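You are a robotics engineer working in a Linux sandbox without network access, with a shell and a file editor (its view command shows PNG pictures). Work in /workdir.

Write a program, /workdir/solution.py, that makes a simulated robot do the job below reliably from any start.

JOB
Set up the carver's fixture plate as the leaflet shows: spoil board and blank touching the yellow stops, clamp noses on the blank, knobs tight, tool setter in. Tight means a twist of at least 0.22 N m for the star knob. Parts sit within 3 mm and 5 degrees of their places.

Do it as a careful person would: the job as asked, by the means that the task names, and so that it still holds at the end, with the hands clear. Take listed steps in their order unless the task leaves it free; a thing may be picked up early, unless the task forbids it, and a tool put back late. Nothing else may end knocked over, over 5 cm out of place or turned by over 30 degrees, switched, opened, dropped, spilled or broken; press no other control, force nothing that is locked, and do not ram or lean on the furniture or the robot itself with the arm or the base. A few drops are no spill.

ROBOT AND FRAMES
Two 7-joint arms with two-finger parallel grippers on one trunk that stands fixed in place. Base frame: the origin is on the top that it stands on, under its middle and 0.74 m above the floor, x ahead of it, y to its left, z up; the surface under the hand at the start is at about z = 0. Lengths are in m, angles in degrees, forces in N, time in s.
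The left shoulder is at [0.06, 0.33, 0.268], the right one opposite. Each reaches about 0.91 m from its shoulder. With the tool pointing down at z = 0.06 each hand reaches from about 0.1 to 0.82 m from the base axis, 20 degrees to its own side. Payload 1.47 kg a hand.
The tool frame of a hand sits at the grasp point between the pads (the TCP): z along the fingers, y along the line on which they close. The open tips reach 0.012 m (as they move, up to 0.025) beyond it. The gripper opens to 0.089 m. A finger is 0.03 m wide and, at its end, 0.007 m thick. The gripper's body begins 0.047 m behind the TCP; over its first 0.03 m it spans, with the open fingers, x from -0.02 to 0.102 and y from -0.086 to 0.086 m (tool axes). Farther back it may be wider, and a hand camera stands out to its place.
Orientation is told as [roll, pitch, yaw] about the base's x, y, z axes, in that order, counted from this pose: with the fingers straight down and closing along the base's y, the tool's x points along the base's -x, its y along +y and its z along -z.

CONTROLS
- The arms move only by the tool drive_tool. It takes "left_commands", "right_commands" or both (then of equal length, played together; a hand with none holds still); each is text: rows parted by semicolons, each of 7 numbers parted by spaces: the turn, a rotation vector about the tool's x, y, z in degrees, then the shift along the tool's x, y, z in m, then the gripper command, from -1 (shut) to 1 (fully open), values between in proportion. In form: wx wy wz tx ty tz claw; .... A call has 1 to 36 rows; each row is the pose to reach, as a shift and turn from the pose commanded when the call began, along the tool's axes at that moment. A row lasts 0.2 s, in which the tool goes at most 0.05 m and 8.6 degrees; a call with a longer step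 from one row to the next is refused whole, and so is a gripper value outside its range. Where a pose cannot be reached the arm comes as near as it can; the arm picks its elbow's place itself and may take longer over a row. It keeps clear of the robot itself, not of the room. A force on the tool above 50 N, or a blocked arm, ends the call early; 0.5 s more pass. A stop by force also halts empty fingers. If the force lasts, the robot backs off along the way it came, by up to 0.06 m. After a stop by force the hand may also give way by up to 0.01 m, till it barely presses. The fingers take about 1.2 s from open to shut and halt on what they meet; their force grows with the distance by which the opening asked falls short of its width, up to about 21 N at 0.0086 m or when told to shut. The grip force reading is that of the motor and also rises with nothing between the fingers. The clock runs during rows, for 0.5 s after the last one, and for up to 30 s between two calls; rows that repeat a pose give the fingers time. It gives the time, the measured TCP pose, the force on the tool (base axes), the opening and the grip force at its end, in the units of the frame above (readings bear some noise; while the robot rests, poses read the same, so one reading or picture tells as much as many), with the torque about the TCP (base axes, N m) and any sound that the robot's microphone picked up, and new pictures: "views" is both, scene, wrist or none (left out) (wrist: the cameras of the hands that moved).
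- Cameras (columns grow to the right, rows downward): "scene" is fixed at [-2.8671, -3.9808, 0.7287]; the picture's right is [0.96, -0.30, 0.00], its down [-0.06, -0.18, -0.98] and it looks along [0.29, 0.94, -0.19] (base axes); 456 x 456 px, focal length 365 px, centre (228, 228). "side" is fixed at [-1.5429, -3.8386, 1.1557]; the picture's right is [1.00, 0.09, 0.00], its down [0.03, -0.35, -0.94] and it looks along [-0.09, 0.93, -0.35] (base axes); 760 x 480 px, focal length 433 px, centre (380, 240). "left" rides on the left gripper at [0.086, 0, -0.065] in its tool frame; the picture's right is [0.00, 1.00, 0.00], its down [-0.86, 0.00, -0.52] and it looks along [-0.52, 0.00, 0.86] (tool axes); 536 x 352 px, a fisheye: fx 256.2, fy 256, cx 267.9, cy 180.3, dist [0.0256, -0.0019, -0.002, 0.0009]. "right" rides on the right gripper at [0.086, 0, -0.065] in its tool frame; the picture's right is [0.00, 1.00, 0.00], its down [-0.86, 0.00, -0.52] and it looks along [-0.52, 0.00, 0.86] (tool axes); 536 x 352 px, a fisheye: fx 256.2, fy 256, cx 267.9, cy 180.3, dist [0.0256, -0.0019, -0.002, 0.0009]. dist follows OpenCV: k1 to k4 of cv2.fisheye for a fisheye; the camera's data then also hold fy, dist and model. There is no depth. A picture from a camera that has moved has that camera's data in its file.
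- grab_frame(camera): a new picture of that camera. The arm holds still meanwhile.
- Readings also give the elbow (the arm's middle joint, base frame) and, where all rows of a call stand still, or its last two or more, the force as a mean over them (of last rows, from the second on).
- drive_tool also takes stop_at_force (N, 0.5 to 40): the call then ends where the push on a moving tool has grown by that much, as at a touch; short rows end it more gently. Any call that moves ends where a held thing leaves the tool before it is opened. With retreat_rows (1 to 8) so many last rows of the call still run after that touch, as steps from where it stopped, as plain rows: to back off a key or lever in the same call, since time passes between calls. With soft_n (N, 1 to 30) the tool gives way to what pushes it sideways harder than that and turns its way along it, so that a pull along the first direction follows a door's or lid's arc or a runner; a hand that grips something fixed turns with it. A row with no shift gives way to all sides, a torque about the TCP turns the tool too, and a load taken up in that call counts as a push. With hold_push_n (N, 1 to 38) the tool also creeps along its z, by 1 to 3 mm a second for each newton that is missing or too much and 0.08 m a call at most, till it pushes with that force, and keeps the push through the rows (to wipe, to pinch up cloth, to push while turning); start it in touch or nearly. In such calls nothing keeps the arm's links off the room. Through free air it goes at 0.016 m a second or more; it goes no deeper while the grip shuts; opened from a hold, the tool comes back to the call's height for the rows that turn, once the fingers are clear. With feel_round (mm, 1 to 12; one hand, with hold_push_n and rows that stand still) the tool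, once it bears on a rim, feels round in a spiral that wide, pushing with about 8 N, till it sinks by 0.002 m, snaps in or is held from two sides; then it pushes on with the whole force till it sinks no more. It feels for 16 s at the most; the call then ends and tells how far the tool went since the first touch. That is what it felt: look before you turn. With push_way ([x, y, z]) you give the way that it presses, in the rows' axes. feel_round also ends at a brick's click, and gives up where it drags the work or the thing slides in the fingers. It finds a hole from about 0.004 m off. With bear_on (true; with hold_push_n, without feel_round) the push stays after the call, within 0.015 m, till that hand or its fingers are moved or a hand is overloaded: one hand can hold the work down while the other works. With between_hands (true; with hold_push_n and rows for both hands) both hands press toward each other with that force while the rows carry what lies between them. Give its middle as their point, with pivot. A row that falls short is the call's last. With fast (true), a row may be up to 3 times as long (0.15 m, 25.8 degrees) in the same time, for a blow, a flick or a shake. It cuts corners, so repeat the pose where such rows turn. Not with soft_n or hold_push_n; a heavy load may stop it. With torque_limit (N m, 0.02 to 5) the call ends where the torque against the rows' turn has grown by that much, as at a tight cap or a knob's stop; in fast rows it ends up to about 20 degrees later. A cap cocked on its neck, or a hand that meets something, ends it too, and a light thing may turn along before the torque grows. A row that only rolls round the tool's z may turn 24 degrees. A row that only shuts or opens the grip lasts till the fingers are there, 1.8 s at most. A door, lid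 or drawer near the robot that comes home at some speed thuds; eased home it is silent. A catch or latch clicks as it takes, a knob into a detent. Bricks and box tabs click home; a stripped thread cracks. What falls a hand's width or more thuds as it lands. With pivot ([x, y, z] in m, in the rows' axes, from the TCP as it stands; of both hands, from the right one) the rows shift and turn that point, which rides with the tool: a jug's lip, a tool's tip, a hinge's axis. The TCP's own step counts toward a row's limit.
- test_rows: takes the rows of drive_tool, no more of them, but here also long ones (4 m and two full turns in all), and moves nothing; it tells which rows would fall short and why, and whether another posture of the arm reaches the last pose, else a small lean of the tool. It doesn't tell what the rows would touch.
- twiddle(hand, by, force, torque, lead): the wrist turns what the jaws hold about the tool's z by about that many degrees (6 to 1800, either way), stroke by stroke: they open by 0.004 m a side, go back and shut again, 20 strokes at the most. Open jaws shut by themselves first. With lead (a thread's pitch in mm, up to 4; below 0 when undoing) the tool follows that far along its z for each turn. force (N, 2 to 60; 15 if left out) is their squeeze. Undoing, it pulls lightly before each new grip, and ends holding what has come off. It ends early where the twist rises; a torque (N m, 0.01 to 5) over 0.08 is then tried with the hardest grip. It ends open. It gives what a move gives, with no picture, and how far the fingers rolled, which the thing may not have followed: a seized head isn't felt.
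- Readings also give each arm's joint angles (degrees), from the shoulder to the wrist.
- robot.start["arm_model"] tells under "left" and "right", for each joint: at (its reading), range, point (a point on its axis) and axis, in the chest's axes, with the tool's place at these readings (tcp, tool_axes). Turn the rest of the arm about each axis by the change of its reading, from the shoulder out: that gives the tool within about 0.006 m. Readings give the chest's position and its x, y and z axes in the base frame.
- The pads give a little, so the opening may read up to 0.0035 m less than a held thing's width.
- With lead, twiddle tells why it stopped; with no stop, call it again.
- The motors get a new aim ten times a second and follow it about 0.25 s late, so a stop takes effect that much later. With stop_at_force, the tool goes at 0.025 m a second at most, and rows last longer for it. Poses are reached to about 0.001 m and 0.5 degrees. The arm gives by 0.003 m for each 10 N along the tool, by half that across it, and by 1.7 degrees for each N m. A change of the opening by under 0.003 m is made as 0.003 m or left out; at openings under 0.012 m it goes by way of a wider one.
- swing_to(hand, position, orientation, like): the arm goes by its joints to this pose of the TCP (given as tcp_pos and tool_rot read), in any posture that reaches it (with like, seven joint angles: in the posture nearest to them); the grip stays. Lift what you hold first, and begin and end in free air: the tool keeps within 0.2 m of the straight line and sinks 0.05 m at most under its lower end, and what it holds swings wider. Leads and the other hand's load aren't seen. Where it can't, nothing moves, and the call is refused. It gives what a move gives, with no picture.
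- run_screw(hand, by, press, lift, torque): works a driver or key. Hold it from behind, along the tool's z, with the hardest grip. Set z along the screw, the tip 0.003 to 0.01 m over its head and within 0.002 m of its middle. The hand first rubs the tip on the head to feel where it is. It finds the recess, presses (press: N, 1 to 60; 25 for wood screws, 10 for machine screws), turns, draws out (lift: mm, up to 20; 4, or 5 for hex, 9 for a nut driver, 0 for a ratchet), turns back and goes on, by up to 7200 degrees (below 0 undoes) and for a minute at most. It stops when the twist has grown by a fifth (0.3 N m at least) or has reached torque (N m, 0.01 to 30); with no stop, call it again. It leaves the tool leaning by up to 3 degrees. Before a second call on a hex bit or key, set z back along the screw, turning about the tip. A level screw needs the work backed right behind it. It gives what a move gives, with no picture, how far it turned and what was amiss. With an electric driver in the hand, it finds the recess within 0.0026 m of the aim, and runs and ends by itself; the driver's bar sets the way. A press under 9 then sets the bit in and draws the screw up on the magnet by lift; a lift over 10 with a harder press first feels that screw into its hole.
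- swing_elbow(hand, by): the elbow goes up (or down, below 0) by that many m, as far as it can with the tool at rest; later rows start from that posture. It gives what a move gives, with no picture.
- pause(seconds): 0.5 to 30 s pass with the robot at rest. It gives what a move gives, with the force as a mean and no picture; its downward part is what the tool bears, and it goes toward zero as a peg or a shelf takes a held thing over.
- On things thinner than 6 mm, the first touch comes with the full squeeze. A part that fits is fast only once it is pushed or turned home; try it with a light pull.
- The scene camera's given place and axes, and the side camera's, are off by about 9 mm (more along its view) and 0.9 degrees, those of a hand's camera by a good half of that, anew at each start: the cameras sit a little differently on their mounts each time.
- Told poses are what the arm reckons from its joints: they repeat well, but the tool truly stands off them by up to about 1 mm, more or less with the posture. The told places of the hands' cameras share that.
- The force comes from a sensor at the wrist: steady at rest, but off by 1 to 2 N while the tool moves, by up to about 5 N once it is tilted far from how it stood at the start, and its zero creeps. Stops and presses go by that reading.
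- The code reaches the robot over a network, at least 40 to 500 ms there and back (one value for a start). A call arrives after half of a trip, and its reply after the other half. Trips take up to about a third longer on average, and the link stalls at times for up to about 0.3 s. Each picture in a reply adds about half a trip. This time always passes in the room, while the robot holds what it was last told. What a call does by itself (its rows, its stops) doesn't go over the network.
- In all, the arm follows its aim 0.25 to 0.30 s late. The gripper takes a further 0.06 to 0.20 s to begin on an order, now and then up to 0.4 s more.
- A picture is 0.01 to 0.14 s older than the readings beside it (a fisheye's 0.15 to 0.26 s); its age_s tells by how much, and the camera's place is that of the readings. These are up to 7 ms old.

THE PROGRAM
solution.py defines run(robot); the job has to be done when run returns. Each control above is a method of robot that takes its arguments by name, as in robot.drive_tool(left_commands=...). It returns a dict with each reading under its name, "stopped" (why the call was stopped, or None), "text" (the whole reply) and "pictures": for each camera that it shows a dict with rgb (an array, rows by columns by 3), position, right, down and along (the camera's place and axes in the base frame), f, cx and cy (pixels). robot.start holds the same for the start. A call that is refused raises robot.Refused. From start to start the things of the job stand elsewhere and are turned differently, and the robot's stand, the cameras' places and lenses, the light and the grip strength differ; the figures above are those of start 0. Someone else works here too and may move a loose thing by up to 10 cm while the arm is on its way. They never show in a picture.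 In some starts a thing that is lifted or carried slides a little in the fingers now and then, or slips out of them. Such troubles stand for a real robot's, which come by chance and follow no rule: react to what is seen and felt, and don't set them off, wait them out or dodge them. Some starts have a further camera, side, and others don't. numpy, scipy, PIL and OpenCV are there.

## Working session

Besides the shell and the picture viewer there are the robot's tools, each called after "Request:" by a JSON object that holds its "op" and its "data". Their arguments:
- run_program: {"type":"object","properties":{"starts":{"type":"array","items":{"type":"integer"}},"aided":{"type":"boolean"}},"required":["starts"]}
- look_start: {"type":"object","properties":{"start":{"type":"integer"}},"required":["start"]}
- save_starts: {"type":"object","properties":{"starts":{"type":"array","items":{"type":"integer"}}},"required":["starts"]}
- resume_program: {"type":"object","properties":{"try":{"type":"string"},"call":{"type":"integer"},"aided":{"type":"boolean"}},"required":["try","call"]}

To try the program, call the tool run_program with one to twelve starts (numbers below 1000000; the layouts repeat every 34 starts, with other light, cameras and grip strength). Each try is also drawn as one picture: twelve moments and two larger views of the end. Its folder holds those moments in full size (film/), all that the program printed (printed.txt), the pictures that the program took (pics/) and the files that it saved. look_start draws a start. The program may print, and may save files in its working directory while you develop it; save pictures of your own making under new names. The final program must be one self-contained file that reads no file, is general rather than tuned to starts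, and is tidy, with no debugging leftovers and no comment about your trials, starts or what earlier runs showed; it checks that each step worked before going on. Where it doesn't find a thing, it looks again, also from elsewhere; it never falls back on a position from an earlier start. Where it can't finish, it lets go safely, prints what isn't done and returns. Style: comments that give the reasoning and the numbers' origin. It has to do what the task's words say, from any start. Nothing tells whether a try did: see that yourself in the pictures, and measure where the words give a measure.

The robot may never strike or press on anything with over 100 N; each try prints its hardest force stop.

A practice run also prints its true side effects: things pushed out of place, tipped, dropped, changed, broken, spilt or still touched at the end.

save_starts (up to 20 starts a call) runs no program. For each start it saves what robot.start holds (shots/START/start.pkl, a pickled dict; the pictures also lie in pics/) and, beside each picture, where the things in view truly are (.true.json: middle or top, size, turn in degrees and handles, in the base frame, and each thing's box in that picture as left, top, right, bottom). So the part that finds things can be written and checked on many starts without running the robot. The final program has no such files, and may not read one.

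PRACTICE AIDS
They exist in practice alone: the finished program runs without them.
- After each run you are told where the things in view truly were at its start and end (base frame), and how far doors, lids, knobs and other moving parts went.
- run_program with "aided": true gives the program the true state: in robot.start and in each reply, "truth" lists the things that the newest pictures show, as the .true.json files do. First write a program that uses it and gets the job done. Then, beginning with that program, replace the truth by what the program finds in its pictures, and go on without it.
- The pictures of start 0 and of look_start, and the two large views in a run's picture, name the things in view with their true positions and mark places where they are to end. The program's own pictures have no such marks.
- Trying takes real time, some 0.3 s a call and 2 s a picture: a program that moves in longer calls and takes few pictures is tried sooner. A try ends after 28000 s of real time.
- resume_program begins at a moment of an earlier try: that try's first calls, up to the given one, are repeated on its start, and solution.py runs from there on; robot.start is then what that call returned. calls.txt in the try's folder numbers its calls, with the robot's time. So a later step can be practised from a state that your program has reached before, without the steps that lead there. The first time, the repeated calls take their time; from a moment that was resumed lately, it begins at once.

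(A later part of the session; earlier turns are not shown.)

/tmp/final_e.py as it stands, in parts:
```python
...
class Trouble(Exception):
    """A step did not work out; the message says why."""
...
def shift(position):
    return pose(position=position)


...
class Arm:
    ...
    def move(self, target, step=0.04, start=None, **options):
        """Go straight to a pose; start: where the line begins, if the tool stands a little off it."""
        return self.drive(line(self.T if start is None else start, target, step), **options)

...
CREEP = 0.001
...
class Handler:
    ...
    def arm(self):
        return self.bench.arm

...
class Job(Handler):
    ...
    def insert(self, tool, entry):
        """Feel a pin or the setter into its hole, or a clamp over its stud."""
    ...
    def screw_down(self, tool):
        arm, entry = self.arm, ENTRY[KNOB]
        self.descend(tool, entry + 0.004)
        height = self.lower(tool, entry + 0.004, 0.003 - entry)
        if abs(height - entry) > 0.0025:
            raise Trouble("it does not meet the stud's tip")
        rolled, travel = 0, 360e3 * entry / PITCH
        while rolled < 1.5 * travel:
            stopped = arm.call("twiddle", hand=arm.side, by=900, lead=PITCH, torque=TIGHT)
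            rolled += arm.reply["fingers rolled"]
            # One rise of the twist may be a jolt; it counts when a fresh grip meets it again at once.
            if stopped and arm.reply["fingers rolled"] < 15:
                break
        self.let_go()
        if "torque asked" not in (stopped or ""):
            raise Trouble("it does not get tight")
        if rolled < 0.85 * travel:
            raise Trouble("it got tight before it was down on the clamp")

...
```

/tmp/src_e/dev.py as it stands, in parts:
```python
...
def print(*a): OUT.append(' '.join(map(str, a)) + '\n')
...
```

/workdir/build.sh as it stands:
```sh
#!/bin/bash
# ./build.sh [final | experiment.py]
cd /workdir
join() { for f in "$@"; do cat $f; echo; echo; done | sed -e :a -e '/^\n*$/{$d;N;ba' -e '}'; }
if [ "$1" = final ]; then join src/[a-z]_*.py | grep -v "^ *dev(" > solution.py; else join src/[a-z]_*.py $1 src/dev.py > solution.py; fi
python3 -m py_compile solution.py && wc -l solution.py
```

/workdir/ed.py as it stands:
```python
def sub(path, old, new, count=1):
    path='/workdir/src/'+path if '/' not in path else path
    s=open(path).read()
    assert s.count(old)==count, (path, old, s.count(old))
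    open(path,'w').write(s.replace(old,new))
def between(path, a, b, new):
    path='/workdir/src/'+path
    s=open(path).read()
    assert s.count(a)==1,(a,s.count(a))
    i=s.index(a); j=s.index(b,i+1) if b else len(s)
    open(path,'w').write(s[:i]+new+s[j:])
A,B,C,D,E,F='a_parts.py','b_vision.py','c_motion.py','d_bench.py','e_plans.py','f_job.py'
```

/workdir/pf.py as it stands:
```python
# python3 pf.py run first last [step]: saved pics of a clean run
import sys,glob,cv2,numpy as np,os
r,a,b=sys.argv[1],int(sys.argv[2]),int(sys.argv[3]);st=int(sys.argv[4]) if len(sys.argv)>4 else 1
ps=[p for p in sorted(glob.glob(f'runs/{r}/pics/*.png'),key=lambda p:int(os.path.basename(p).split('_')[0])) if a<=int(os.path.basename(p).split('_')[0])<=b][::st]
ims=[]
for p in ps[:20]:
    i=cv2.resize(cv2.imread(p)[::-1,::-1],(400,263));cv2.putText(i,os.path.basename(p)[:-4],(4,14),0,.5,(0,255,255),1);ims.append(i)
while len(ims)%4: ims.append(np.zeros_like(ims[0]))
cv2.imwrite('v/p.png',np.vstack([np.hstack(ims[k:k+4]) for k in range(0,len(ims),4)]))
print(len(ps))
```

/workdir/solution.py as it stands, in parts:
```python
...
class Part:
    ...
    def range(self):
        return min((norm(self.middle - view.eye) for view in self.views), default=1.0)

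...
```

```bash
cd /workdir && export OMP_NUM_THREADS=1 && sed -n 395,504p runs/062_start723/calls.txt | tr '\n' ';' ; echo; ls runs/062_start723/pics | grep png | sort -n | tail -32 | tr '\n' ' '; python3 pf.py 062_start723 465 565
```

```text
395 998.4 s drive_tool;396 999.7 s drive_tool;397 1001.6 s drive_tool;398 1003.3 s drive_tool;399 1006.0 s swing_to;400 1008.0 s drive_tool;401 1010.9 s swing_to;402 1012.1 s drive_tool;403 1012.7 s test_rows;404 1015.3 s drive_tool;405 1017.4 s drive_tool;406 1082.7 s twiddle;407 1148.2 s twiddle;408 1208.1 s twiddle;409 1221.2 s twiddle;410 1222.8 s drive_tool;411 1224.1 s drive_tool;412 1225.3 s drive_tool;413 1230.0 s swing_to;414 1231.5 s drive_tool;415 1232.7 s drive_tool;416 1236.0 s swing_to;417 1236.3 s test_rows;418 1241.0 s drive_tool;419 1242.9 s drive_tool;420 1244.7 s drive_tool;421 1246.0 s drive_tool;422 1247.9 s drive_tool;423 1249.5 s drive_tool;424 1251.8 s swing_to;425 1253.1 s drive_tool;426 1253.7 s test_rows;427 1258.8 s drive_tool;428 1261.3 s drive_tool;429 1263.0 s drive_tool;430 1264.6 s drive_tool;431 1265.9 s drive_tool;432 1269.7 s swing_to;433 1271.7 s swing_to;434 1273.4 s swing_to;435 1274.8 s drive_tool;436 1276.0 s drive_tool;437 1278.0 s swing_to;438 1278.3 s test_rows;439 1282.9 s drive_tool;440 1284.7 s drive_tool;441 1286.6 s drive_tool;442 1287.9 s drive_tool;443 1289.7 s drive_tool;444 1291.4 s drive_tool;445 1293.6 s swing_to;446 1294.8 s drive_tool;447 1295.3 s test_rows;448 1298.0 s drive_tool;449 1299.8 s drive_tool;450 1301.1 s drive_tool;451 1302.4 s drive_tool;452 1304.6 s swing_to;453 1305.9 s drive_tool;454 1307.4 s swing_to;455 1308.6 s drive_tool;456 1309.1 s test_rows;457 1314.2 s drive_tool;458 1317.2 s drive_tool;459 1319.0 s drive_tool;460 1320.6 s drive_tool;461 1321.9 s drive_tool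;462 1323.9 s swing_to;463 1325.2 s drive_tool;464 1326.4 s drive_tool;465 1328.5 s swing_to;466 1328.8 s test_rows;467 1333.5 s drive_tool;468 1335.3 s drive_tool;469 1337.1 s drive_tool;470 1338.4 s drive_tool;471 1340.3 s drive_tool;472 1341.9 s drive_tool;473 1343.7 s swing_to;474 1344.9 s drive_tool;475 1345.5 s test_rows;476 1348.2 s drive_tool;477 1350.2 s drive_tool;478 1414.7 s twiddle;479 1478.9 s twiddle;480 1514.5 s twiddle;481 1527.0 s twiddle;482 1528.7 s drive_tool;483 1529.9 s drive_tool;484 1531.1 s drive_tool;485 1534.1 s swing_to;486 1535.8 s drive_tool;487 1537.0 s drive_tool;488 1538.7 s swing_to;489 1539.0 s test_rows;490 1543.4 s drive_tool;491 1545.3 s drive_tool;492 1547.1 s drive_tool;493 1548.4 s drive_tool;494 1550.2 s drive_tool;495 1551.9 s drive_tool;496 1553.5 s swing_to;497 1554.8 s drive_tool;498 1555.2 s test_rows;499 1559.7 s drive_tool;500 1563.4 s drive_tool;501 1565.1 s drive_tool;502 1566.8 s drive_tool;503 1568.0 s drive_tool;504 1571.4 s swing_to;
399_left.png 403_left.png 406_left.png 413_left.png 417_right.png 423_right.png 428_right.png 430_right.png 442_right.png 446_right.png 452_right.png 456_right.png 458_right.png 471_right.png 474_right.png 480_right.png 484_right.png 490_right.png 495_left.png 502_left.png 506_left.png 513_left.png 515_left.png 521_left.png 524_left.png 530_left.png 534_left.png 546_left.png 549_left.png 555_left.png 559_left.png 565_left.png 19
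```

View /workdir/v/p.png

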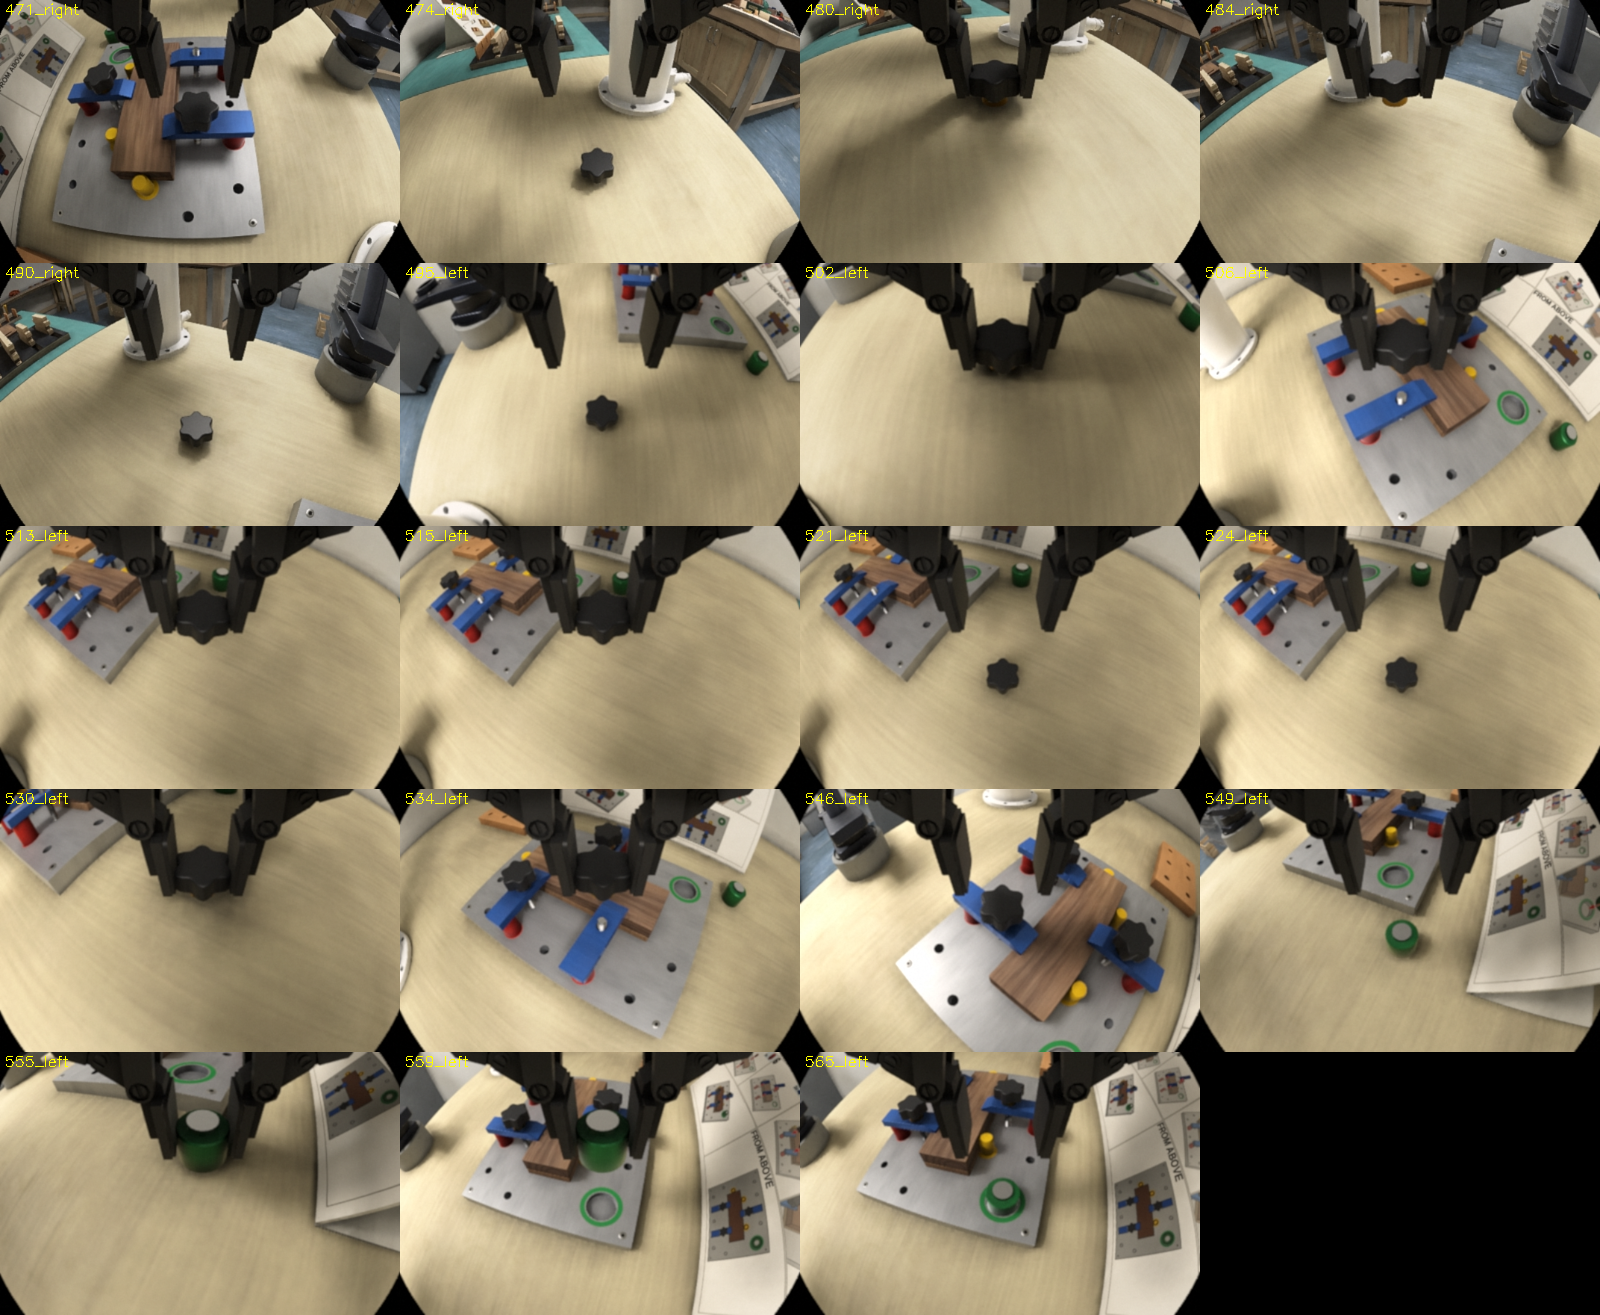

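```bash
cd /workdir && cat > /tmp/probe.py <<'EOF'
def run(robot):
    s = robot.start
    print({k: v for k, v in s.items() if k.startswith("left") or k in ("stopped", "time_s")})
    print(s.get("truth"))
    r = robot.pause(seconds=0.5)
    print(r["text"][:900])
    r = robot.grab_frame(camera="left")
    print([ (t.get("name"), t.get("middle")) for t in r.get("truth", [])] if r.get("truth") else None)
    for k in range(8):
        r = robot.drive_tool(left_commands="0 0 0 0 0 -0.001 -1; 0 0 0 0 0 -0.001 -1; 0 0 0 0 0 -0.001 -1", views="none")
        print(k, r["left_tcp_pos"], r["left_force"], r["left_opening"], r["stopped"])
    r = robot.grab_frame(camera="left")
    print([ (t.get("name"), t.get("middle")) for t in r.get("truth", [])] if r.get("truth") else None)
EOF
cp /tmp/probe.py solution.py
```

```text
(no output)
```

Request:
{"op": "resume_program", "data": {"try": "062_start723", "call": 449, "aided": true}}

```text
start 723: the program ran to its end; ended at 1314 s after 11 calls; force stops 0; side effects: fix knob2 is still touched; picture: runs/063_start723/film.png
truly, at the start (base frame, m): yellow stop middle [0.282, 0.478, 0.018], turned -88.0 degrees; red heel post middle [0.365, 0.526, 0.021], turned 118.0 degrees; blue strap clamp middle [0.473, 0.059, 0.005], turned -3.0 degrees; yellow stop middle [0.096, 0.123, 0.018], turned -95.0 degrees; red heel post middle [0.114, 0.259, 0.021], turned -60.0 degrees; blue strap clamp middle [0.427, -0.242, 0.005], turned 66.0 degrees; yellow stop middle [0.552, 0.37, 0.018], turned 87.0 degrees; red heel post middle [0.199, 0.298, 0.021], turned -155.0 degrees; blue strap clamp middle [0.126, -0.077, 0.005], turned 94.0 degrees; spoil board middle [0.272, 0.352, 0.005], turned -88.0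 degrees; thick carving blank middle [0.354, 0.385, 0.009], turned -87.0 degrees; green tool setter middle [0.444, -0.085, 0.016], turned 160.0 degrees; star knob middle [0.224, -0.108, 0.012], turned -46.0 degrees; star knob middle [0.364, -0.126, 0.012], turned 165.0 degrees; star knob middle [0.163, -0.198, 0.012], turned 75.0 degrees; drilled post block middle [0.453, 0.373, 0.01], turned -90.0 degrees
truly, at the end (base frame, m): yellow stop middle [0.37, 0.148, 0.023], turned -146.0 degrees; red heel post middle [0.421, 0.098, 0.026], turned 16.0 degrees; blue strap clamp middle [0.273, 0.146, 0.051], turned -90.0 degrees; yellow stop middle [0.37, 0.048, 0.023], turned -115.0 degrees; red heel post middle [0.245, 0.05, 0.026], turned -157.0 degrees; blue strap clamp middle [0.273, 0.05, 0.051], turned -90.0 degrees; yellow stop middle [0.333, 0.197, 0.023], turned 38.0 degrees; red heel post middle [0.245, 0.146, 0.026], turned 179.0 degrees; blue strap clamp middle [0.393, 0.098, 0.051], turned 90.0 degrees; spoil board middle [0.334, 0.099, 0.023], turned 90.0 degrees; thick carving blank middle [0.334, 0.098, 0.037], turned -90.0 degrees; green tool setter middle [0.444, -0.085, 0.016], turned 160.0 degrees; star knob middle [0.383, 0.098, 0.067], turned 29.0 degrees; star knob middle [0.283, 0.051, 0.082], turned 1.0 degrees; leaflet middle [0.619, 0.101, 0.133], turned -89.0 degrees; drilled post block middle [0.453, 0.373, 0.01], turned -90.0 degrees
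: [0.035, 0.032, 0.023], 'yaw': 29.0, 'tilt': 0, 'foot_top_z': [0.056, 0.079]}, {'name': 'star knob', 'centre': [0.283, 0.146, 0.067], 'size': [0.035, 0.032, 0.023], 'yaw': 58.0, 'tilt': 0, 'foot_top_z': [0.056, 0.079]}, {'name': 'star knob', 'centre': [0.283, 0.05, 0.074], 'size': [0.035, 0.032, 0.023], 'yaw': 1.0, 'tilt': 0, 'foot_top_z': [0.063, 0.086]}, {'name': 'leaflet', 'centre': [0.619, 0.101, 0.133], 'size': [0.42, 0.193, 0.265], 'yaw': -89.0, 'tilt': 0, 'foot_top_z': [0.0, 0.265]}]
time_s: 1301.1
left_tcp_pos: [0.2836, 0.05, 0.0991]
left_tool_rot: [0.2, 0.3, 60.6]
left_force: [-0.3, 0.1, -0.1]
left_mean force: [-0.25, 0.09, 0.01]
left_wrist_torque: [-0.03, -0.05, -0.01]
left_opening: 0.032
left_gripper_force: 25.4
left_joint angles: [35.9, -8.8, 15.6, 150.0, 4.4, 38.7, -71.4]
left_elbow: [0.0559, 0.3161, 0.565]
right_tcp_pos: [0.2568, -0.3298, 0.6414]
right_tool_rot: [0.0, 14.9, -179.9]
right_force: [0.4, 0.9, 1.7]
right_mean force: [0.36, 0.85, 1.76]
right_wrist_torque: [-0.13, 0.13, -0.03]
right_opening: 0.0439
right_gripper_force: 0.1
right_joint angles: [0.1, -29.9, 0.0, 69.9, -0.1, 125.1, 0.0]
right_elbow: [-0.0411, -0.33, 0.5479]
chest position: [-0.0, -0.0001, 0.2679]
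chest axes: [[1.0, 0.0, 0.0], [0.0, 1.0, 0.0], [0.0, 0.0, 1.0]]
[('yellow stop', None), ('red heel post', None), ('blue strap clamp', None), ('yellow stop', None), ('red heel post', None), ('blue strap clamp', None), ('yellow stop', None), ('red heel post', None), ('blue strap clamp', None), ('spoil board', None), ('thick carving blank', None), ('green tool setter', None), ('star knob', None), ('star knob', None), ('star knob', None), ('leaflet', None)]
0 [0.2836, 0.05, 0.0991] [0.4, -0.5, -3.0] 0.032 None
1 [0.2831, 0.0508, 0.1012] [-0.3, 0.2, -0.5] 0.032 None
2 [0.283, 0.0507, 0.1022] [-0.2, 0.2, -0.6] 0.032 None
3 [0.2831, 0.0505, 0.1029] [-0.1, 0.1, -0.6] 0.032 None
4 [0.2832, 0.0507, 0.1037] [-0.3, 0.3, -0.6] 0.032 None
5 [0.2832, 0.0504, 0.1047] [-0.4, 0.3, -0.5] 0.032 None
6 [0.2832, 0.0506, 0.1057] [-0.2, 0.2, -0.4] 0.032 None
7 [0.283, 0.0504, 0.1066] [-0.3, 0.2, -0.6] 0.032 None
[('yellow stop', None), ('red heel post', None), ('blue strap clamp', None), ('yellow stop', None), ('red heel post', None), ('blue strap clamp', None), ('yellow stop', None), ('red heel post', None), ('blue strap clamp', None), ('spoil board', None), ('thick carving blank', None), ('green tool setter', None), ('star knob', None), ('star knob', None), ('star knob', None), ('leaflet', None)]
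```

```bash
cd /workdir && cp /tmp/final_e.py solution.py
```

```text
(no output)
```

```bash
cd /workdir && cat > solution.py <<'EOF'
def run(robot):
    s = robot.start
    print(s["left_tcp_pos"], s["left_force"], s["stopped"])
    r = robot.drive_tool(left_commands="0 0 0 0 0 -0.02 -1; 0 0 0 0 0 -0.04 -1", views="none")
    print(r["left_tcp_pos"], r["left_force"], r["left_opening"], r["stopped"])
EOF
```

```text
(no output)
```

Request:
{"op": "resume_program", "data": {"try": "062_start723", "call": 449, "aided": true}}

```text
start 723: the program ran to its end; ended at 1301 s after 1 calls; force stops 1, the hardest at 51 N; side effects: fix knob2 is still touched; picture: runs/064_start723/film.png
truly, at the start (base frame, m): yellow stop middle [0.282, 0.478, 0.018], turned -88.0 degrees; red heel post middle [0.365, 0.526, 0.021], turned 118.0 degrees; blue strap clamp middle [0.473, 0.059, 0.005], turned -3.0 degrees; yellow stop middle [0.096, 0.123, 0.018], turned -95.0 degrees; red heel post middle [0.114, 0.259, 0.021], turned -60.0 degrees; blue strap clamp middle [0.427, -0.242, 0.005], turned 66.0 degrees; yellow stop middle [0.552, 0.37, 0.018], turned 87.0 degrees; red heel post middle [0.199, 0.298, 0.021], turned -155.0 degrees; blue strap clamp middle [0.126, -0.077, 0.005], turned 94.0 degrees; spoil board middle [0.272, 0.352, 0.005], turned -88.0 degrees; thick carving blank middle [0.354, 0.385, 0.009], turned -87.0 degrees; green tool setter middle [0.444, -0.085, 0.016], turned 160.0 degrees; star knob middle [0.224, -0.108, 0.012], turned -46.0 degrees; star knob middle [0.364, -0.126, 0.012], turned 165.0 degrees; star knob middle [0.163, -0.198, 0.012], turned 75.0 degrees; drilled post block middle [0.453, 0.373, 0.01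], turned -90.0 degrees
truly, at the end (base frame, m): yellow stop middle [0.37, 0.148, 0.023], turned -146.0 degrees; red heel post middle [0.421, 0.098, 0.026], turned 16.0 degrees; blue strap clamp middle [0.273, 0.146, 0.051], turned -90.0 degrees; yellow stop middle [0.37, 0.048, 0.023], turned -115.0 degrees; red heel post middle [0.245, 0.05, 0.026], turned -157.0 degrees; blue strap clamp middle [0.273, 0.05, 0.051], turned -90.0 degrees; yellow stop middle [0.333, 0.197, 0.023], turned 38.0 degrees; red heel post middle [0.245, 0.146, 0.026], turned 179.0 degrees; blue strap clamp middle [0.393, 0.098, 0.051], turned 90.0 degrees; spoil board middle [0.334, 0.099, 0.023], turned 90.0 degrees; thick carving blank middle [0.334, 0.098, 0.037], turned -90.0 degrees; green tool setter middle [0.444, -0.085, 0.016], turned 160.0 degrees; star knob middle [0.383, 0.098, 0.067], turned 29.0 degrees; star knob middle [0.283, 0.05, 0.074], turned 1.0 degrees; leaflet middle [0.619, 0.101, 0.133], turned -89.0 degrees; drilled post block middle [0.453, 0.373, 0.01], turned -90.0 degrees
[0.2836, 0.05, 0.0991] [-0.5, 0.0, 0.1] stopped in row 5 (left hand): the force on the tool changed by as much as was asked; the commanded pose now lies on the row's line, as far along as the tool got
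[0.284, 0.0508, 0.1036] [0.0, -0.4, -1.0] 0.032 stopped in row 2 (left hand): the force on the tool passed its limit at 51 N (the readings are from after the stop); the commanded pose is now the measured one
```

```bash
cd /workdir && cat > solution.py <<'EOF'
def run(robot):
    s = robot.start
    print(s["left_tcp_pos"], s["left_force"], s["stopped"])
    r = robot.drive_tool(left_commands="; ".join(f"0 0 0 0 0 {-0.006 * k / 7:.5f} -1" for k in range(1, 8)), views="none")
    print(r["left_tcp_pos"], r["left_force"], r["left_opening"], r["stopped"])
    r = robot.drive_tool(left_commands="0 0 0 0 0 -0.02 -1; 0 0 0 0 0 -0.04 -1", views="none")
    print(r["left_tcp_pos"], r["left_force"], r["left_opening"], r["stopped"])
EOF
```

```text
(no output)
```

Request:
{"op": "resume_program", "data": {"try": "062_start723", "call": 449, "aided": true}}

```text
start 723: the program ran to its end; ended at 1304 s after 2 calls; force stops 0; side effects: fix knob2 is still touched; picture: runs/065_start723/film.png
truly, at the start (base frame, m): yellow stop middle [0.282, 0.478, 0.018], turned -88.0 degrees; red heel post middle [0.365, 0.526, 0.021], turned 118.0 degrees; blue strap clamp middle [0.473, 0.059, 0.005], turned -3.0 degrees; yellow stop middle [0.096, 0.123, 0.018], turned -95.0 degrees; red heel post middle [0.114, 0.259, 0.021], turned -60.0 degrees; blue strap clamp middle [0.427, -0.242, 0.005], turned 66.0 degrees; yellow stop middle [0.552, 0.37, 0.018], turned 87.0 degrees; red heel post middle [0.199, 0.298, 0.021], turned -155.0 degrees; blue strap clamp middle [0.126, -0.077, 0.005], turned 94.0 degrees; spoil board middle [0.272, 0.352, 0.005], turned -88.0 degrees; thick carving blank middle [0.354, 0.385, 0.009], turned -87.0 degrees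; green tool setter middle [0.444, -0.085, 0.016], turned 160.0 degrees; star knob middle [0.224, -0.108, 0.012], turned -46.0 degrees; star knob middle [0.364, -0.126, 0.012], turned 165.0 degrees; star knob middle [0.163, -0.198, 0.012], turned 75.0 degrees; drilled post block middle [0.453, 0.373, 0.01], turned -90.0 degrees
truly, at the end (base frame, m): yellow stop middle [0.37, 0.148, 0.023], turned -146.0 degrees; red heel post middle [0.421, 0.098, 0.026], turned 16.0 degrees; blue strap clamp middle [0.273, 0.146, 0.051], turned -90.0 degrees; yellow stop middle [0.37, 0.048, 0.023], turned -115.0 degrees; red heel post middle [0.245, 0.05, 0.026], turned -157.0 degrees; blue strap clamp middle [0.273, 0.05, 0.051], turned -90.0 degrees; yellow stop middle [0.333, 0.197, 0.023], turned 38.0 degrees; red heel post middle [0.245, 0.146, 0.026], turned 179.0 degrees; blue strap clamp middle [0.393, 0.098, 0.051], turned 90.0 degrees; spoil board middle [0.334, 0.099, 0.023], turned 90.0 degrees; thick carving blank middle [0.334, 0.098, 0.037], turned -90.0 degrees; green tool setter middle [0.444, -0.085, 0.016], turned 160.0 degrees; star knob middle [0.383, 0.098, 0.067], turned 29.0 degrees; star knob middle [0.283, 0.051, 0.121], turned 1.0 degrees; leaflet middle [0.619, 0.101, 0.133], turned -89.0 degrees; drilled post block middle [0.453, 0.373, 0.01], turned -90.0 degrees
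[0.2836, 0.05, 0.0991] [-0.5, 0.0, 0.1] stopped in row 5 (left hand): the force on the tool changed by as much as was asked; the commanded pose now lies on the row's line, as far along as the tool got
[0.2833, 0.0507, 0.1049] [-0.1, 0.2, -0.6] 0.032 None
[0.2829, 0.0508, 0.145] [-0.4, 0.1, -0.3] 0.032 None
```

```bash
cd /workdir && cp /tmp/final_e.py solution.py; head -c 1200 runs/063_start723/printed.txt
```

```text
{'stopped': "stopped in row 5 (left hand): the force on the tool changed by as much as was asked; the commanded pose now lies on the row's line, as far along as the tool got", 'time_s': 1299.8, 'left_tcp_pos': [0.2836, 0.05, 0.0991], 'left_tool_rot': [0.2, 0.3, 60.6], 'left_force': [-0.5, 0.0, 0.1], 'left_wrist_torque': [-0.05, -0.07, -0.01], 'left_opening': 0.032, 'left_gripper_force': 24.6, 'left_joint angles': [35.9, -8.8, 15.6, 150.0, 4.4, 38.7, -71.4], 'left_elbow': [0.0559, 0.3161, 0.565], "left joints allow a turn about the tool's z of": [110.0, -290.0]}
[{'name': 'yellow stop', 'centre': [0.37, 0.148, 0.023], 'size': [0.016, 0.016, 0.036], 'yaw': -146.0, 'tilt': 0, 'foot_top_z': [0.005, 0.041]}, {'name': 'red heel post', 'centre': [0.421, 0.098, 0.026], 'size': [0.022, 0.022, 0.041], 'yaw': 16.0, 'tilt': 0, 'foot_top_z': [0.005, 0.046]}, {'name': 'blue strap clamp', 'centre': [0.273, 0.146, 0.051], 'size': [0.024, 0.082, 0.01], 'yaw': -90.0, 'tilt': 0, 'foot_top_z': [0.046, 0.056]}, {'name': 'yellow stop', 'centre': [0.37, 0.048, 0.023], 'size': [0.016, 0.016, 0.036], 'yaw': -115.0, 'tilt': 1, 'foot_top_z': [0.005, 0.041]}, {'name': 'red heel post', 'centre': [0.245, 0.05, 
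```

```bash
cd /workdir && cat runs/0[3-6]*/printed.txt 2>/dev/null | grep -E "^(yellow stop|red heel post|spoil board|blank|strap clamp|star knob|tool setter|The |Giving|Not done|While)" | cut -c1-110 | sort | uniq -c | sort -rn | head -70; grep -l -E "does not get tight|got tight before|stud's tip" runs/*/printed.txt
```

```text
    172 The fixture is set up.
     60 spoil board: test drop.
     43 blank: test drop.
     32 yellow stop: no hand can get at it.
     31 spoil board: none is to be seen.
     27 spoil board: it is no longer where it was.
     25 blank: no hand can get at it.
     24 spoil board: it does not sit in the fingers as planned.
     21 spoil board: no hand can get at it.
     20 spoil board: the fingers did not close on it.
     19 blank: none is to be seen.
     18 strap clamp: no hand can get at it.
     17 red heel post: the fingers did not close on it.
     16 strap clamp: the right arm finds no free way.
     14 red heel post: no hand can get at it.
     11 strap clamp: the fingers did not close on it.
     10 spoil board: there is no room to set it down as it is held.
      8 yellow stop: there is no room to set it down as it is held.
      8 star knob: it had to be slid into the open.
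      8 spoil board: the hand met something on its way down.
      7 star knob: it had to be dragged into the open.
      7 spoil board: the fingers met something beside it.
      7 spoil board: it did not come up with the hand.
      7 red heel post: it did not come up with the hand.
      7 blank: it leans a stop over.
      7 blank: it is no longer where it was.
      6 yellow stop: it had to be slid into the open.
      6 star knob: no hand can get at it.
      6 red heel post: there is no room to set it down as it is held.
      5 yellow stop: it had to be dragged into the open.
      5 strap clamp: it did not come up with the hand.
      5 star knob: the fingers did not close on it.
      5 blank: the hand met something on its way down.
      5 blank: the fingers met something beside it.
      5 blank: it did not come up with the hand.
      5 Not done: spoil board, blank.
      5 Giving up: the spoil board could not be put in its place.
      4 yellow stop: the left arm finds no free way.
      4 yellow stop: it did not come up with the hand.
      4 tool setter: it did not come up with the hand.
      4 red heel post: the left arm finds no free way.
      4 Not done: yellow stop, yellow stop, yellow stop, spoil board, blank, red heel post, red heel post, red heel po
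      3 strap clamp: the right arm was stopped on its way: stopped (right hand): the held thing left the tool; the com
      3 strap clamp: it had to be slid into the open.
      3 spoil board: the right arm finds no free way.
      3 blank: it had to be slid into the open.
      3 Giving up: the yellow stop could not be put in its place.
      2 yellow stop: the fingers did not close on it.
      2 strap clamp: there is no room to set it down as it is held.
      2 strap clamp: it lies the other way up.
      2 star knob: it is no longer where it was.
      2 star knob: it does not meet the stud's tip.
      2 spoil board: the right arm was stopped on its way: stopped (right hand): the held thing left the tool; the com
      2 red heel post: it had to be slid into the open.
      2 blank: the left arm was stopped on its way: stopped (left hand): the held thing left the tool; the commanded p
      2 blank: the fingers did not close on it.
      2 Not done: yellow stop, spoil board, blank, red heel post, red heel post, red heel post, strap clamp, strap cla
      2 Giving up: the strap clamp could not be put in its place.
      2 Giving up: the blank could not be put in its place.
      1 yellow stop: the right arm was stopped on its way: stopped (right hand): the held thing left the tool; the com
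      1 yellow stop: the left arm was stopped on its way: stopped (left hand): the held thing left the tool; the comma
      1 yellow stop: swing_to was refused: it found no way there; nothing moved.
      1 yellow stop: it does not sit in the fingers as planned.
      1 yellow stop: it does not go in.
      1 tool setter: there is no room to set it down as it is held.
      1 tool setter: the right arm was stopped on its way: stopped (right hand): the held thing left the tool; the com
      1 tool setter: the hand met something on its way down.
      1 tool setter: the fingers did not close on it.
      1 tool setter: swing_to was refused: it found no way there; nothing moved.
      1 tool setter: it is no longer where it was.
runs/036_start211/printed.txt
runs/062_start723/printed.txt
```

```bash
cd /workdir && cat src/d_bench.py
```

```text
# ---------------------------------------------------------------------------- knowing the bench

# Beyond this range a pixel is wider than 1.8 mm, too coarse for a stop's outline.
SIGHT = 0.46
# One pose suits a view clearly better than another if its misfit is lower by this much.
CLEARLY = 0.12
# How far a fitted part may seem off its place (see RESTING), and how far the job lets it be.
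SEATED = np.array([0.0002, 0.0002, 0.0001, 0.002, 0.002, 0.003])
MOST_OFF, MOST_TURNED = 0.003, 5
# Once fitted, the two boards have one outline. Pins and setter then stand on rings of their own
# colour, so they are told by their bright top faces, inside the chamfers.
STACKED = {BLANK: BLANK.looking([slab(0.18, 0.056, STACK) - SPOIL.height * Z])}
TOPS = {shape: shape.looking([lathe((radius, shape.height))])
        for shape, radius in ((STOP, 0.0068), (POST, 0.0098), (SETTER, 0.009))}
BALL = lathe(*((np.cos(a), np.sin(a)) for a in np.radians([-75, -45, -15, 15, 45, 75]))) * 1.1


class Bench:
    """What is known of the things on the bench, and the looking that keeps it up to date.

    dropped: the kinds of board that have gone astray after a pick, and so may lean on or cover other things.
    """

    def __init__(self, robot):
        self.room = Room()
        self.arms = left, right = [Arm(robot, side, self.room) for side in ("left", "right")]
        left.other, right.other = right, left
        self.uprights = np.vstack([MAST, left.chain.column, right.chain.column])
        self.screens = [BALL * ball[3] + ball[:3] for ball in MAST]
        self.screens += [body + arm.chain.shoulder * (1, 1, 0) for body in COLUMN_BODIES for arm in self.arms]
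        self.arm = left
        self.plate = None
        self.parts, self.dropped = [], set()
        self.overviews = []

    def loose(self, shape):
        return [part for part in self.parts if part.shape is shape and part.place is None and part.held is None]

    def movable(self):
        return [part for shape in SHAPES if shape is not BLOCK for part in self.loose(shape)]

    def lying_on(self, part):
        """The loose parts that rest on a part or hang over it."""
        outline = np.vstack(part.bodies)
        return [other for other in self.movable() if other.middle[2] > part.middle[2] + 0.002
                and beyond(outline, apply(other.T, other.shape.skin)).min() < 0.001]

    def missing(self, shape):
        return shape.count - sum(part.shape is shape for part in self.parts)

    def set_plate(self, plate):
        self.plate = plate
        for part in self.parts:
            if part.place is not None:
                part.T = plate @ part.place

    def on_plate(self, point):
        return (abs(apply(inv(self.plate), point)[:2]) < PLATE_BODY[:, :2].max(0)).all()

    def elbow_room(self, point, without):
        """How far a point lies from anything that a part could lean on."""
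        bodies = [np.vstack(part.bodies) for part in self.parts if part is not without]
        bodies.append(apply(self.plate, PLATE_BODY))
        return min(self.room.gap(point), ball_gap(point, self.uprights), *(beyond(body, point) for body in bodies))

    def relief(self, without=None):
        bodies = [apply(self.plate, body) for body in (PLATE_BODY, *STUD_BODIES)]
        return Relief(bodies + [body for part in self.parts if part is not without for body in part.bodies])

    def send(self, arm, q, opening=None):
        """Bring an arm to a posture; only one arm is ever out over the bench."""
        arm.other.retire()
        self.arm = arm
        if arm.plate is not None:
            self.set_plate(arm.plate)
        if opening is not None and opening < arm.aim:
            arm.set_opening(opening)
        arm.travel(q)
        if opening is not None and opening > arm.aim:
            arm.set_opening(opening)

    def look(self):
        """A picture from where the working hand is, with all that hides the bench marked."""
        view = self.arm.picture()
        view.clear &= ~view.cover(self.screens)
        if self.room.leaflet is not None and self.arm.plate is not None:
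            self.paint(view)
        return view

    def look_at(self, point, distance, unlike=()):
        """Aim a camera at a point, from another side than those of the views in unlike.

        Where none can be aimed, the view is the one from where the hand happens to be.
        """
        tools, costs = [], []
        for yaw, pitch, further in itertools.product(range(0, 360, 30), (0, 20, -20), (0, 0.05, 0.12)):
            tool = tool_pose((0, 0, 0), yaw, pitch)
            camera = tool @ CAMERA_MOUNT
            tool[:3, 3] = point - camera[:3, 3] - (distance + further) * camera[:3, 2]
            ray = point - np.outer(np.linspace(0.05, distance, 8), camera[:3, 2])
            tools.append(tool)
            costs.append(15 * further + 0.5 * (pitch < 0)
                         + 2 * (min(self.room.gap(ray).min(), ball_gap(ray, self.uprights).min()) < 0.02)
                         + sum(3 * ramp(angle(camera[:2, 2], view.T[:2, 2]), 100, 20) for view in unlike))
        options = []
        for arm in self.arms:
            postures, reach = arm.reach(tools, arm.opening, arm.load)
            options += [(cost + 0.6 * (arm is not self.arm), arm, q) for cost, q in zip(reach + costs, postures)]
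        for _, arm, q in sorted((option for option in options if np.isfinite(option[0])),
                                key=lambda option: option[0])[:3]:
            try:
                self.send(arm, q)
                break
            except Trouble as trouble:
                print(f"Looking from elsewhere: {trouble}.")
        return self.look()

    def measure_room(self):
        """Walls stand where the bench's colour ends; the leaflet stands behind the plate."""
        origin = np.array([0.3, 0, 0]) if self.plate is None else self.plate[:3, 3] * (1, 1, 0)
        left = bench_edge(self.overviews, origin, Y, np.linspace(-0.15, 0.3, 40))
        front = bench_edge(self.overviews, origin, X, np.r_[np.linspace(-0.5, -0.3, 20), np.linspace(0.3, 0.5, 20)])
        if left is not None:
            self.room.left = origin[1] + left - 0.005
        if front is not None:
            self.room.front = origin[0] + front - 0.005
        if self.plate is not None:
            self.room.leaflet = find_leaflet(self.overviews, self.plate)

    def get_bearings(self):
        """Find the walls, the plate and the leaflet, and calibrate both hand cameras on the plate."""
        self.overviews = [arm.view() for arm in self.arms]
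        self.measure_room()
        self.plate = find_plate(self.overviews)
        for y in (0.1, -0.1, 0.3, -0.3, 0.0):
            if self.plate is None:
                self.overviews.append(self.look_at(np.array([0.3, y, 0]), 0.45, unlike=self.overviews[-1:]))
                self.plate = find_plate(self.overviews[-1:])
        if self.plate is None:
            raise Trouble("the fixture plate is nowhere to be seen")
        self.measure_room()
        for arm in self.arms[::-1]:
            self.calibrate_camera(arm)
        self.measure_room()
        self.overviews = []

    def calibrate_camera(self, arm):
        """Only the last joint turns between the views, so the arm's own error stays the same."""
        for height in (0.14, 0.17, 0.2):
            tools = [tool_pose(apply(self.plate, [-0.01, 0, height]), yaw) for yaw in range(0, 360, 45)]
            postures, costs = arm.reach(tools, FULL_OPENING)
            views = []
            for roll in np.radians([-135, -45, 45, 135]) if np.isfinite(costs.min()) else ():
                self.send(arm, np.r_[postures[costs.argmin(), :6], roll])
                views.append(self.look())
            mount, plate, error = calibrate(views, self.plate)
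            if error < 0.6:
                for view in self.overviews + views:
                    if view.side == arm.side:
                        view.set_mount(mount)
                arm.mount, arm.plate = mount, plate
                self.set_plate(plate)
                self.overviews += views
                return
        raise Trouble(f"the {arm.side} camera cannot make out the plate's rings")

    def annotate(self, view):
        """Mark the leaflet, what lies off the bench, and the plate with its painted rings."""
        view.clear &= ~view.cover([apply(self.room.leaflet, LEAFLET_BODY)], 2)
        pixels, y = np.dstack(np.indices(view.clear.shape)[::-1]), self.plate[1, 3]
        # The plate stands in the middle of the bench's width, and the robot at its near edge.
        on, over = ((spots[..., 0] > -0.07) & (spots[..., 0] < self.room.front)
                    & (abs(spots[..., 1] - y) < self.room.left - y)
                    for spots in (view.ground(pixels, 0), view.ground(pixels, 0.03)))
        # A part at a wall shows against its foot, where the shade is as dark and grey as a knob.
        view.clear &= on | over
        view.painted[KNOB] = ~on
        self.paint(view)

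    def paint(self, view):
        view.on_bench &= ~view.cover([apply(self.plate, PLATE_BODY)], 3)
        for shape in (STOP, POST, SETTER):
            rings = [apply(self.plate, lathe((radius + 0.001, 0)) + (*xy, 0))
                     for xy, radius, colour in RINGS if colour is shape]
            view.painted[shape] = view.cover(rings, 2)
        view.painted[SETTER] &= ~view.cover([apply(self.plate, lathe((0.015, 0)) + (*POCKET, 0))])

    def levels(self, view, uv, shape):
        """The heights of the flat tops on which a part seen at a pixel may rest; it may also lie in its hole."""
        tops = [apply(self.plate, PLATE_BODY)]
        tops += [np.vstack(part.bodies) for part in self.parts if part.place is not None
                 or (part.shape in WOODS and shape not in WOODS and part.held is None)]
        spot = apply(inv(self.plate), view.ground(uv, PLATE_TOP + 0.018))[:2]
        levels = [PLATE_TOP - SUNK[shape]
                  for xy, radius, colour in RINGS if colour is shape and norm(spot - xy) < radius]
        for corners in sorted(tops, key=lambda corners: -corners[:, 2].max()):
            level = corners[:, 2].max()
            outside = beyond(corners, view.ground(uv, level + 0.01))
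            if outside < min(shape.radius / 2, 0.02):
                levels.append(level)
            if outside < -0.008:
                return levels
        return levels + [0]

    def which_wood(self, view, patch, middle, settled):
        """Wood is told by its tint against the bench, unless the hand has put it there or dropped it on the plate."""
        known = [part.shape for part in self.parts if part.shape in WOODS and part.picked and part not in settled
                 and beyond(np.vstack(part.bodies), view.ground(middle, part.middle[2])) < 0]
        if view.on_bench[patch].mean() < 0.7:
            known += [shape for shape in BOARDS if shape in self.dropped - {part.shape for part in settled}]
        return known[0] if known else view.wood_kind(patch)

    def covered(self, part, view):
        """Whether a dropped blank seems to lie on this spoil board, which then loses half its outline or more."""
        return part.shape is SPOIL and BLANK in self.dropped and fit(SPOIL, part.T, [view], SEATED * 10)[1] > 0.4

    def sightings(self, view, colour, settled):
        """The parts of one colour that a view shows, apart from the settled ones."""
        left_over = (view.mask(colour[0]) > 0.5) & view.usable(colour[0])
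        left_over &= ~view.cover([body for part in settled if not self.covered(part, view) for body in part.bodies], 4)
        left_over = cv2.morphologyEx(left_over.astype(np.uint8), cv2.MORPH_OPEN, disc(1)) > 0
        found, patches = [], blobs(left_over, 25)
        while patches and len(found) < 4:
            patch, middle = patches.pop(0)
            distance = norm(view.ground(middle, 0.015) - view.eye)
            # Seen end on, the slimmest part still fills a sixth of its bounding circle.
            filled = patch.sum() / (np.pi * (view.focal[0] * colour[0].radius / distance) ** 2)
            if distance > SIGHT or not 0.07 < filled < 2.5:
                continue
            shape = self.which_wood(view, patch, middle, settled) if colour is WOODS else colour[0]
            dropped = shape in self.dropped
            guesses = guess_poses(view, shape, patch, self.levels(view, middle, shape),
                                  shape.rests + EDGE_RESTS * dropped)
            askew = [T for rest, _ in guesses[:2 * dropped] for T in tumbles(view, shape, rest)]
            if not guesses:
                continue
            part = Part(shape, guesses, [view], askew)
            # The plate's holes and the shade under the clamps can pass for parts, but only roughly.
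            most = 0.4 if self.on_plate(part.middle) and not dropped else 0.7
            # A blank that seems to have sunk into the spoil board is that board itself.
            sunken = dropped and part.middle[2] < min(self.levels(view, view.project(part.middle), shape)) + 0.002
            if part.shown_in(view) and part.misfit < most and not sunken:
                found.append(part)
                patches += blobs(patch & ~view.cover(part.bodies, 4), 25)
        return found

    def digest(self, view, focus=None):
        """Bring the list of parts up to date with a view; focus is measured afresh in any case."""
        self.annotate(view)
        for colour in COLOURS:
            settled, open_to_change, gone = [], [], []
            for part in (part for part in self.parts if part.shape in colour):
                seen, coloured = view.agreement(part.shape, part.T)
                distance = norm(part.middle - view.eye)
                better = distance < 0.85 * part.range or len(part.views) < 2
                # A dropped board's colour may run into that of the other woods, so those stay as they are known.
                better = coloured < 0.6 or (better and not (colour is WOODS and self.dropped - {part.shape}))
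                if part.place is not None or part.held is not None:
                    settled.append(part)
                elif seen > 0.6 and coloured < 0.25 and distance < SIGHT:
                    gone.append(part)
                else:
                    (open_to_change if part is focus or (seen > 0.7 and better) else settled).append(part)
            for new in self.sightings(view, colour, settled):
                # It is a known part if it lies where that one does, or else if that one has vanished.
                same = ([part for part in open_to_change if beyond(np.vstack(part.bodies), new.middle) < 0.012]
                        or [part for part in gone if part.shape is new.shape])
                if same:
                    old = min(same, key=lambda part: norm(part.middle - new.middle))
                    old.take_in(new, self.elbow_room(new.middle, without=old) < new.shape.radius + 0.005)
                    (gone if old in gone else open_to_change).remove(old)
                else:
                    self.parts.append(new)
            self.parts = [part for part in self.parts if part not in gone]
            for shape in colour:
                while self.missing(shape) < 0:
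                    self.parts.remove(max(self.loose(shape), key=lambda part: part.misfit + part.range))

    def showing(self, part, T, view):
        """A view with all marked that may hide a part in a pose.

        A body cannot hide the part if a plane has it on one side, and part and camera on the other.
        """
        own = np.vstack([apply(T, part.shape.corners), view.eye])
        if part.place is not None:
            own = own[own[:, 2] > self.plate[2, 3] - 0.001]
        others = [body for other in self.parts if other is not part for body in other.bodies]
        others += [apply(self.plate, body) for body in (PLATE_BODY, *STUD_BODIES)]
        hiding = [body for body in others
                  if not ((body.min(0) > own.max(0) - 0.001) | (body.max(0) < own.min(0) + 0.001)).any()]
        view = copy.copy(view)
        view.clear = view.clear & ~view.cover(hiding, 2)
        return view

    def measure(self, part, view):
        """A fitted part's place and its pose as one view has them, and the misfit; None if too little shows."""
        place = plate_seen_from(view, self.plate, part.middle) @ inv(self.plate) @ part.T
        shape, view = {**STACKED, **TOPS}.get(part.shape, part.shape), self.showing(part, place, view)
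        view.painted = {}
        seen, coloured = view.agreement(shape, place)
        if seen < 0.5 or norm(part.middle - view.eye) > 0.3:
            return None
        if part.shape in TOPS:
            return place, *fit(shape, place, [view], SEATED * (15, 15, 1, 1, 1, 1), searches=(6, 4, 3, 2), colour=ANY)
        T, misfit = fit(shape, place, [view], searches=(10, 6, 3, 3))
        return place, T, misfit if coloured > 0.3 else 1

    def astray(self, part, view):
        """Whether a view shows a fitted part off its place (None if it shows too little), and its pose there."""
        measured = self.measure(part, view)
        if measured is None:
            return None, part.T
        place, T, misfit = measured
        turned = np.degrees(norm(rotation_between(T, place)))
        dev("   check", part.shape.name, f"misfit {misfit:.2f} off {norm((T - place)[:2, 3]) * 1000:.1f} turned {turned:.1f}")
        # Cocked in its pocket, the setter may seem in place from one side, but its button has the wrong outline.
        misshapen = misfit > (0.25 if part.shape is SETTER else 0.6)
        return bool(misshapen or norm((T - place)[:2, 3]) > MOST_OFF or turned > MOST_TURNED), T

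    def against_stops(self, board, stops):
        """The widest gap between a board and a stop, and the most that a stop leans; zeros if no view shows it.

        A stop's top that stands further off its hole than the play allows tells the lean, to about a degree.
        """
        views = []
        for _ in range(4):
            views.append(self.look_at(board.middle, 0.2, unlike=views) if views else self.look())
            measured = [self.measure(part, views[-1]) for part in (board, *stops)]
            if all(result is not None and result[2] < 0.45 for result in measured):
                board.T, gaps, leans = measured[0][1], [], []
                for hole, top, _ in measured[1:]:
                    off = (top - hole)[:2, 3]
                    foot = hole[:2, 3] + unit(off) * min(norm(off), PLAY)
                    gaps.append(beyond(np.vstack(board.bodies), foot) - STOP.corners[:, 0].max())
                    leans.append(np.degrees((norm(off) - PLAY) / (STOP.height - SPIGOT)))
                dev("   stops", np.array(gaps) * 1000, np.array(leans))
                return max(gaps), max(leans)
        return 0, 0

    def inspect(self, part):
        """Look at a part from close by and from other sides, until its pose is beyond doubt."""
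        taken = part.views[-1:]
        for _ in range(3):
            taken.append(self.look_at(part.middle, 0.2, unlike=taken))
            self.digest(taken[-1], part)
            if part not in self.parts or part.certain:
                return

    def survey(self, wanted=SHAPES, first=()):
        """Look over the bench from afar, then closer from other sides, then along its rim, until all is found."""
        inner = [(0.5, 0.33), (0.17, 0.33), (0.12, 0), (0.52, 0), (0.5, -0.33), (0.17, -0.33)]
        rim = [(0.66, 0.3), (0.55, 0.52), (0.15, 0.52), (0, 0.15),
               (0, -0.15), (0.15, -0.52), (0.55, -0.52), (0.66, -0.3)]
        taken = collections.defaultdict(list)
        for spots, distance in ((inner, 0.33), (inner, 0.26), (rim, 0.28), (inner, 0.3)):
            spots = [(x, y + self.plate[1, 3]) for x, y in spots[::1 if self.arm.side == "left" else -1]]
            for spot in [tuple(point[:2]) for point in first] + spots:
                if not any(self.missing(shape) for shape in wanted):
                    return
                views = taken[tuple(np.round(spot, 1))]
                views.append(self.look_at(np.array([*spot, 0]), distance, unlike=views))
                self.digest(views[-1])
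```

```bash
cd /workdir && python3 - <<'EOF'
import sys
sys.path.insert(0,'/workdir')
from ed import *
sub(F,'''        if abs(height - entry) > 0.0025:
            raise Trouble("it does not meet the stud's tip")
''','''        if abs(height - entry) > 0.0025:
            # The hub may have caught the first thread, which only a slow lift frees without a jerk.
            arm.move(shift(0.006 * Z) @ arm.T, CREEP)
            raise Trouble("it does not meet the stud's tip")
''')
EOF
./build.sh final && diff /tmp/final_e.py solution.py; python3 -m pyflakes solution.py; awk 'length>120' solution.py | wc -l; grep -n -i -E "dev\(|truth|pickle|open\(" solution.py; cp solution.py /tmp/final_f.py; rm -rf /tmp/src_f; cp -r src /tmp/src_f
```

```text
2506 solution.py
2445a2446,2447
>             # The hub may have caught the first thread, which only a slow lift frees without a jerk.
>             arm.move(shift(0.006 * Z) @ arm.T, CREEP)
0
python3.13: No module named pyflakes
```

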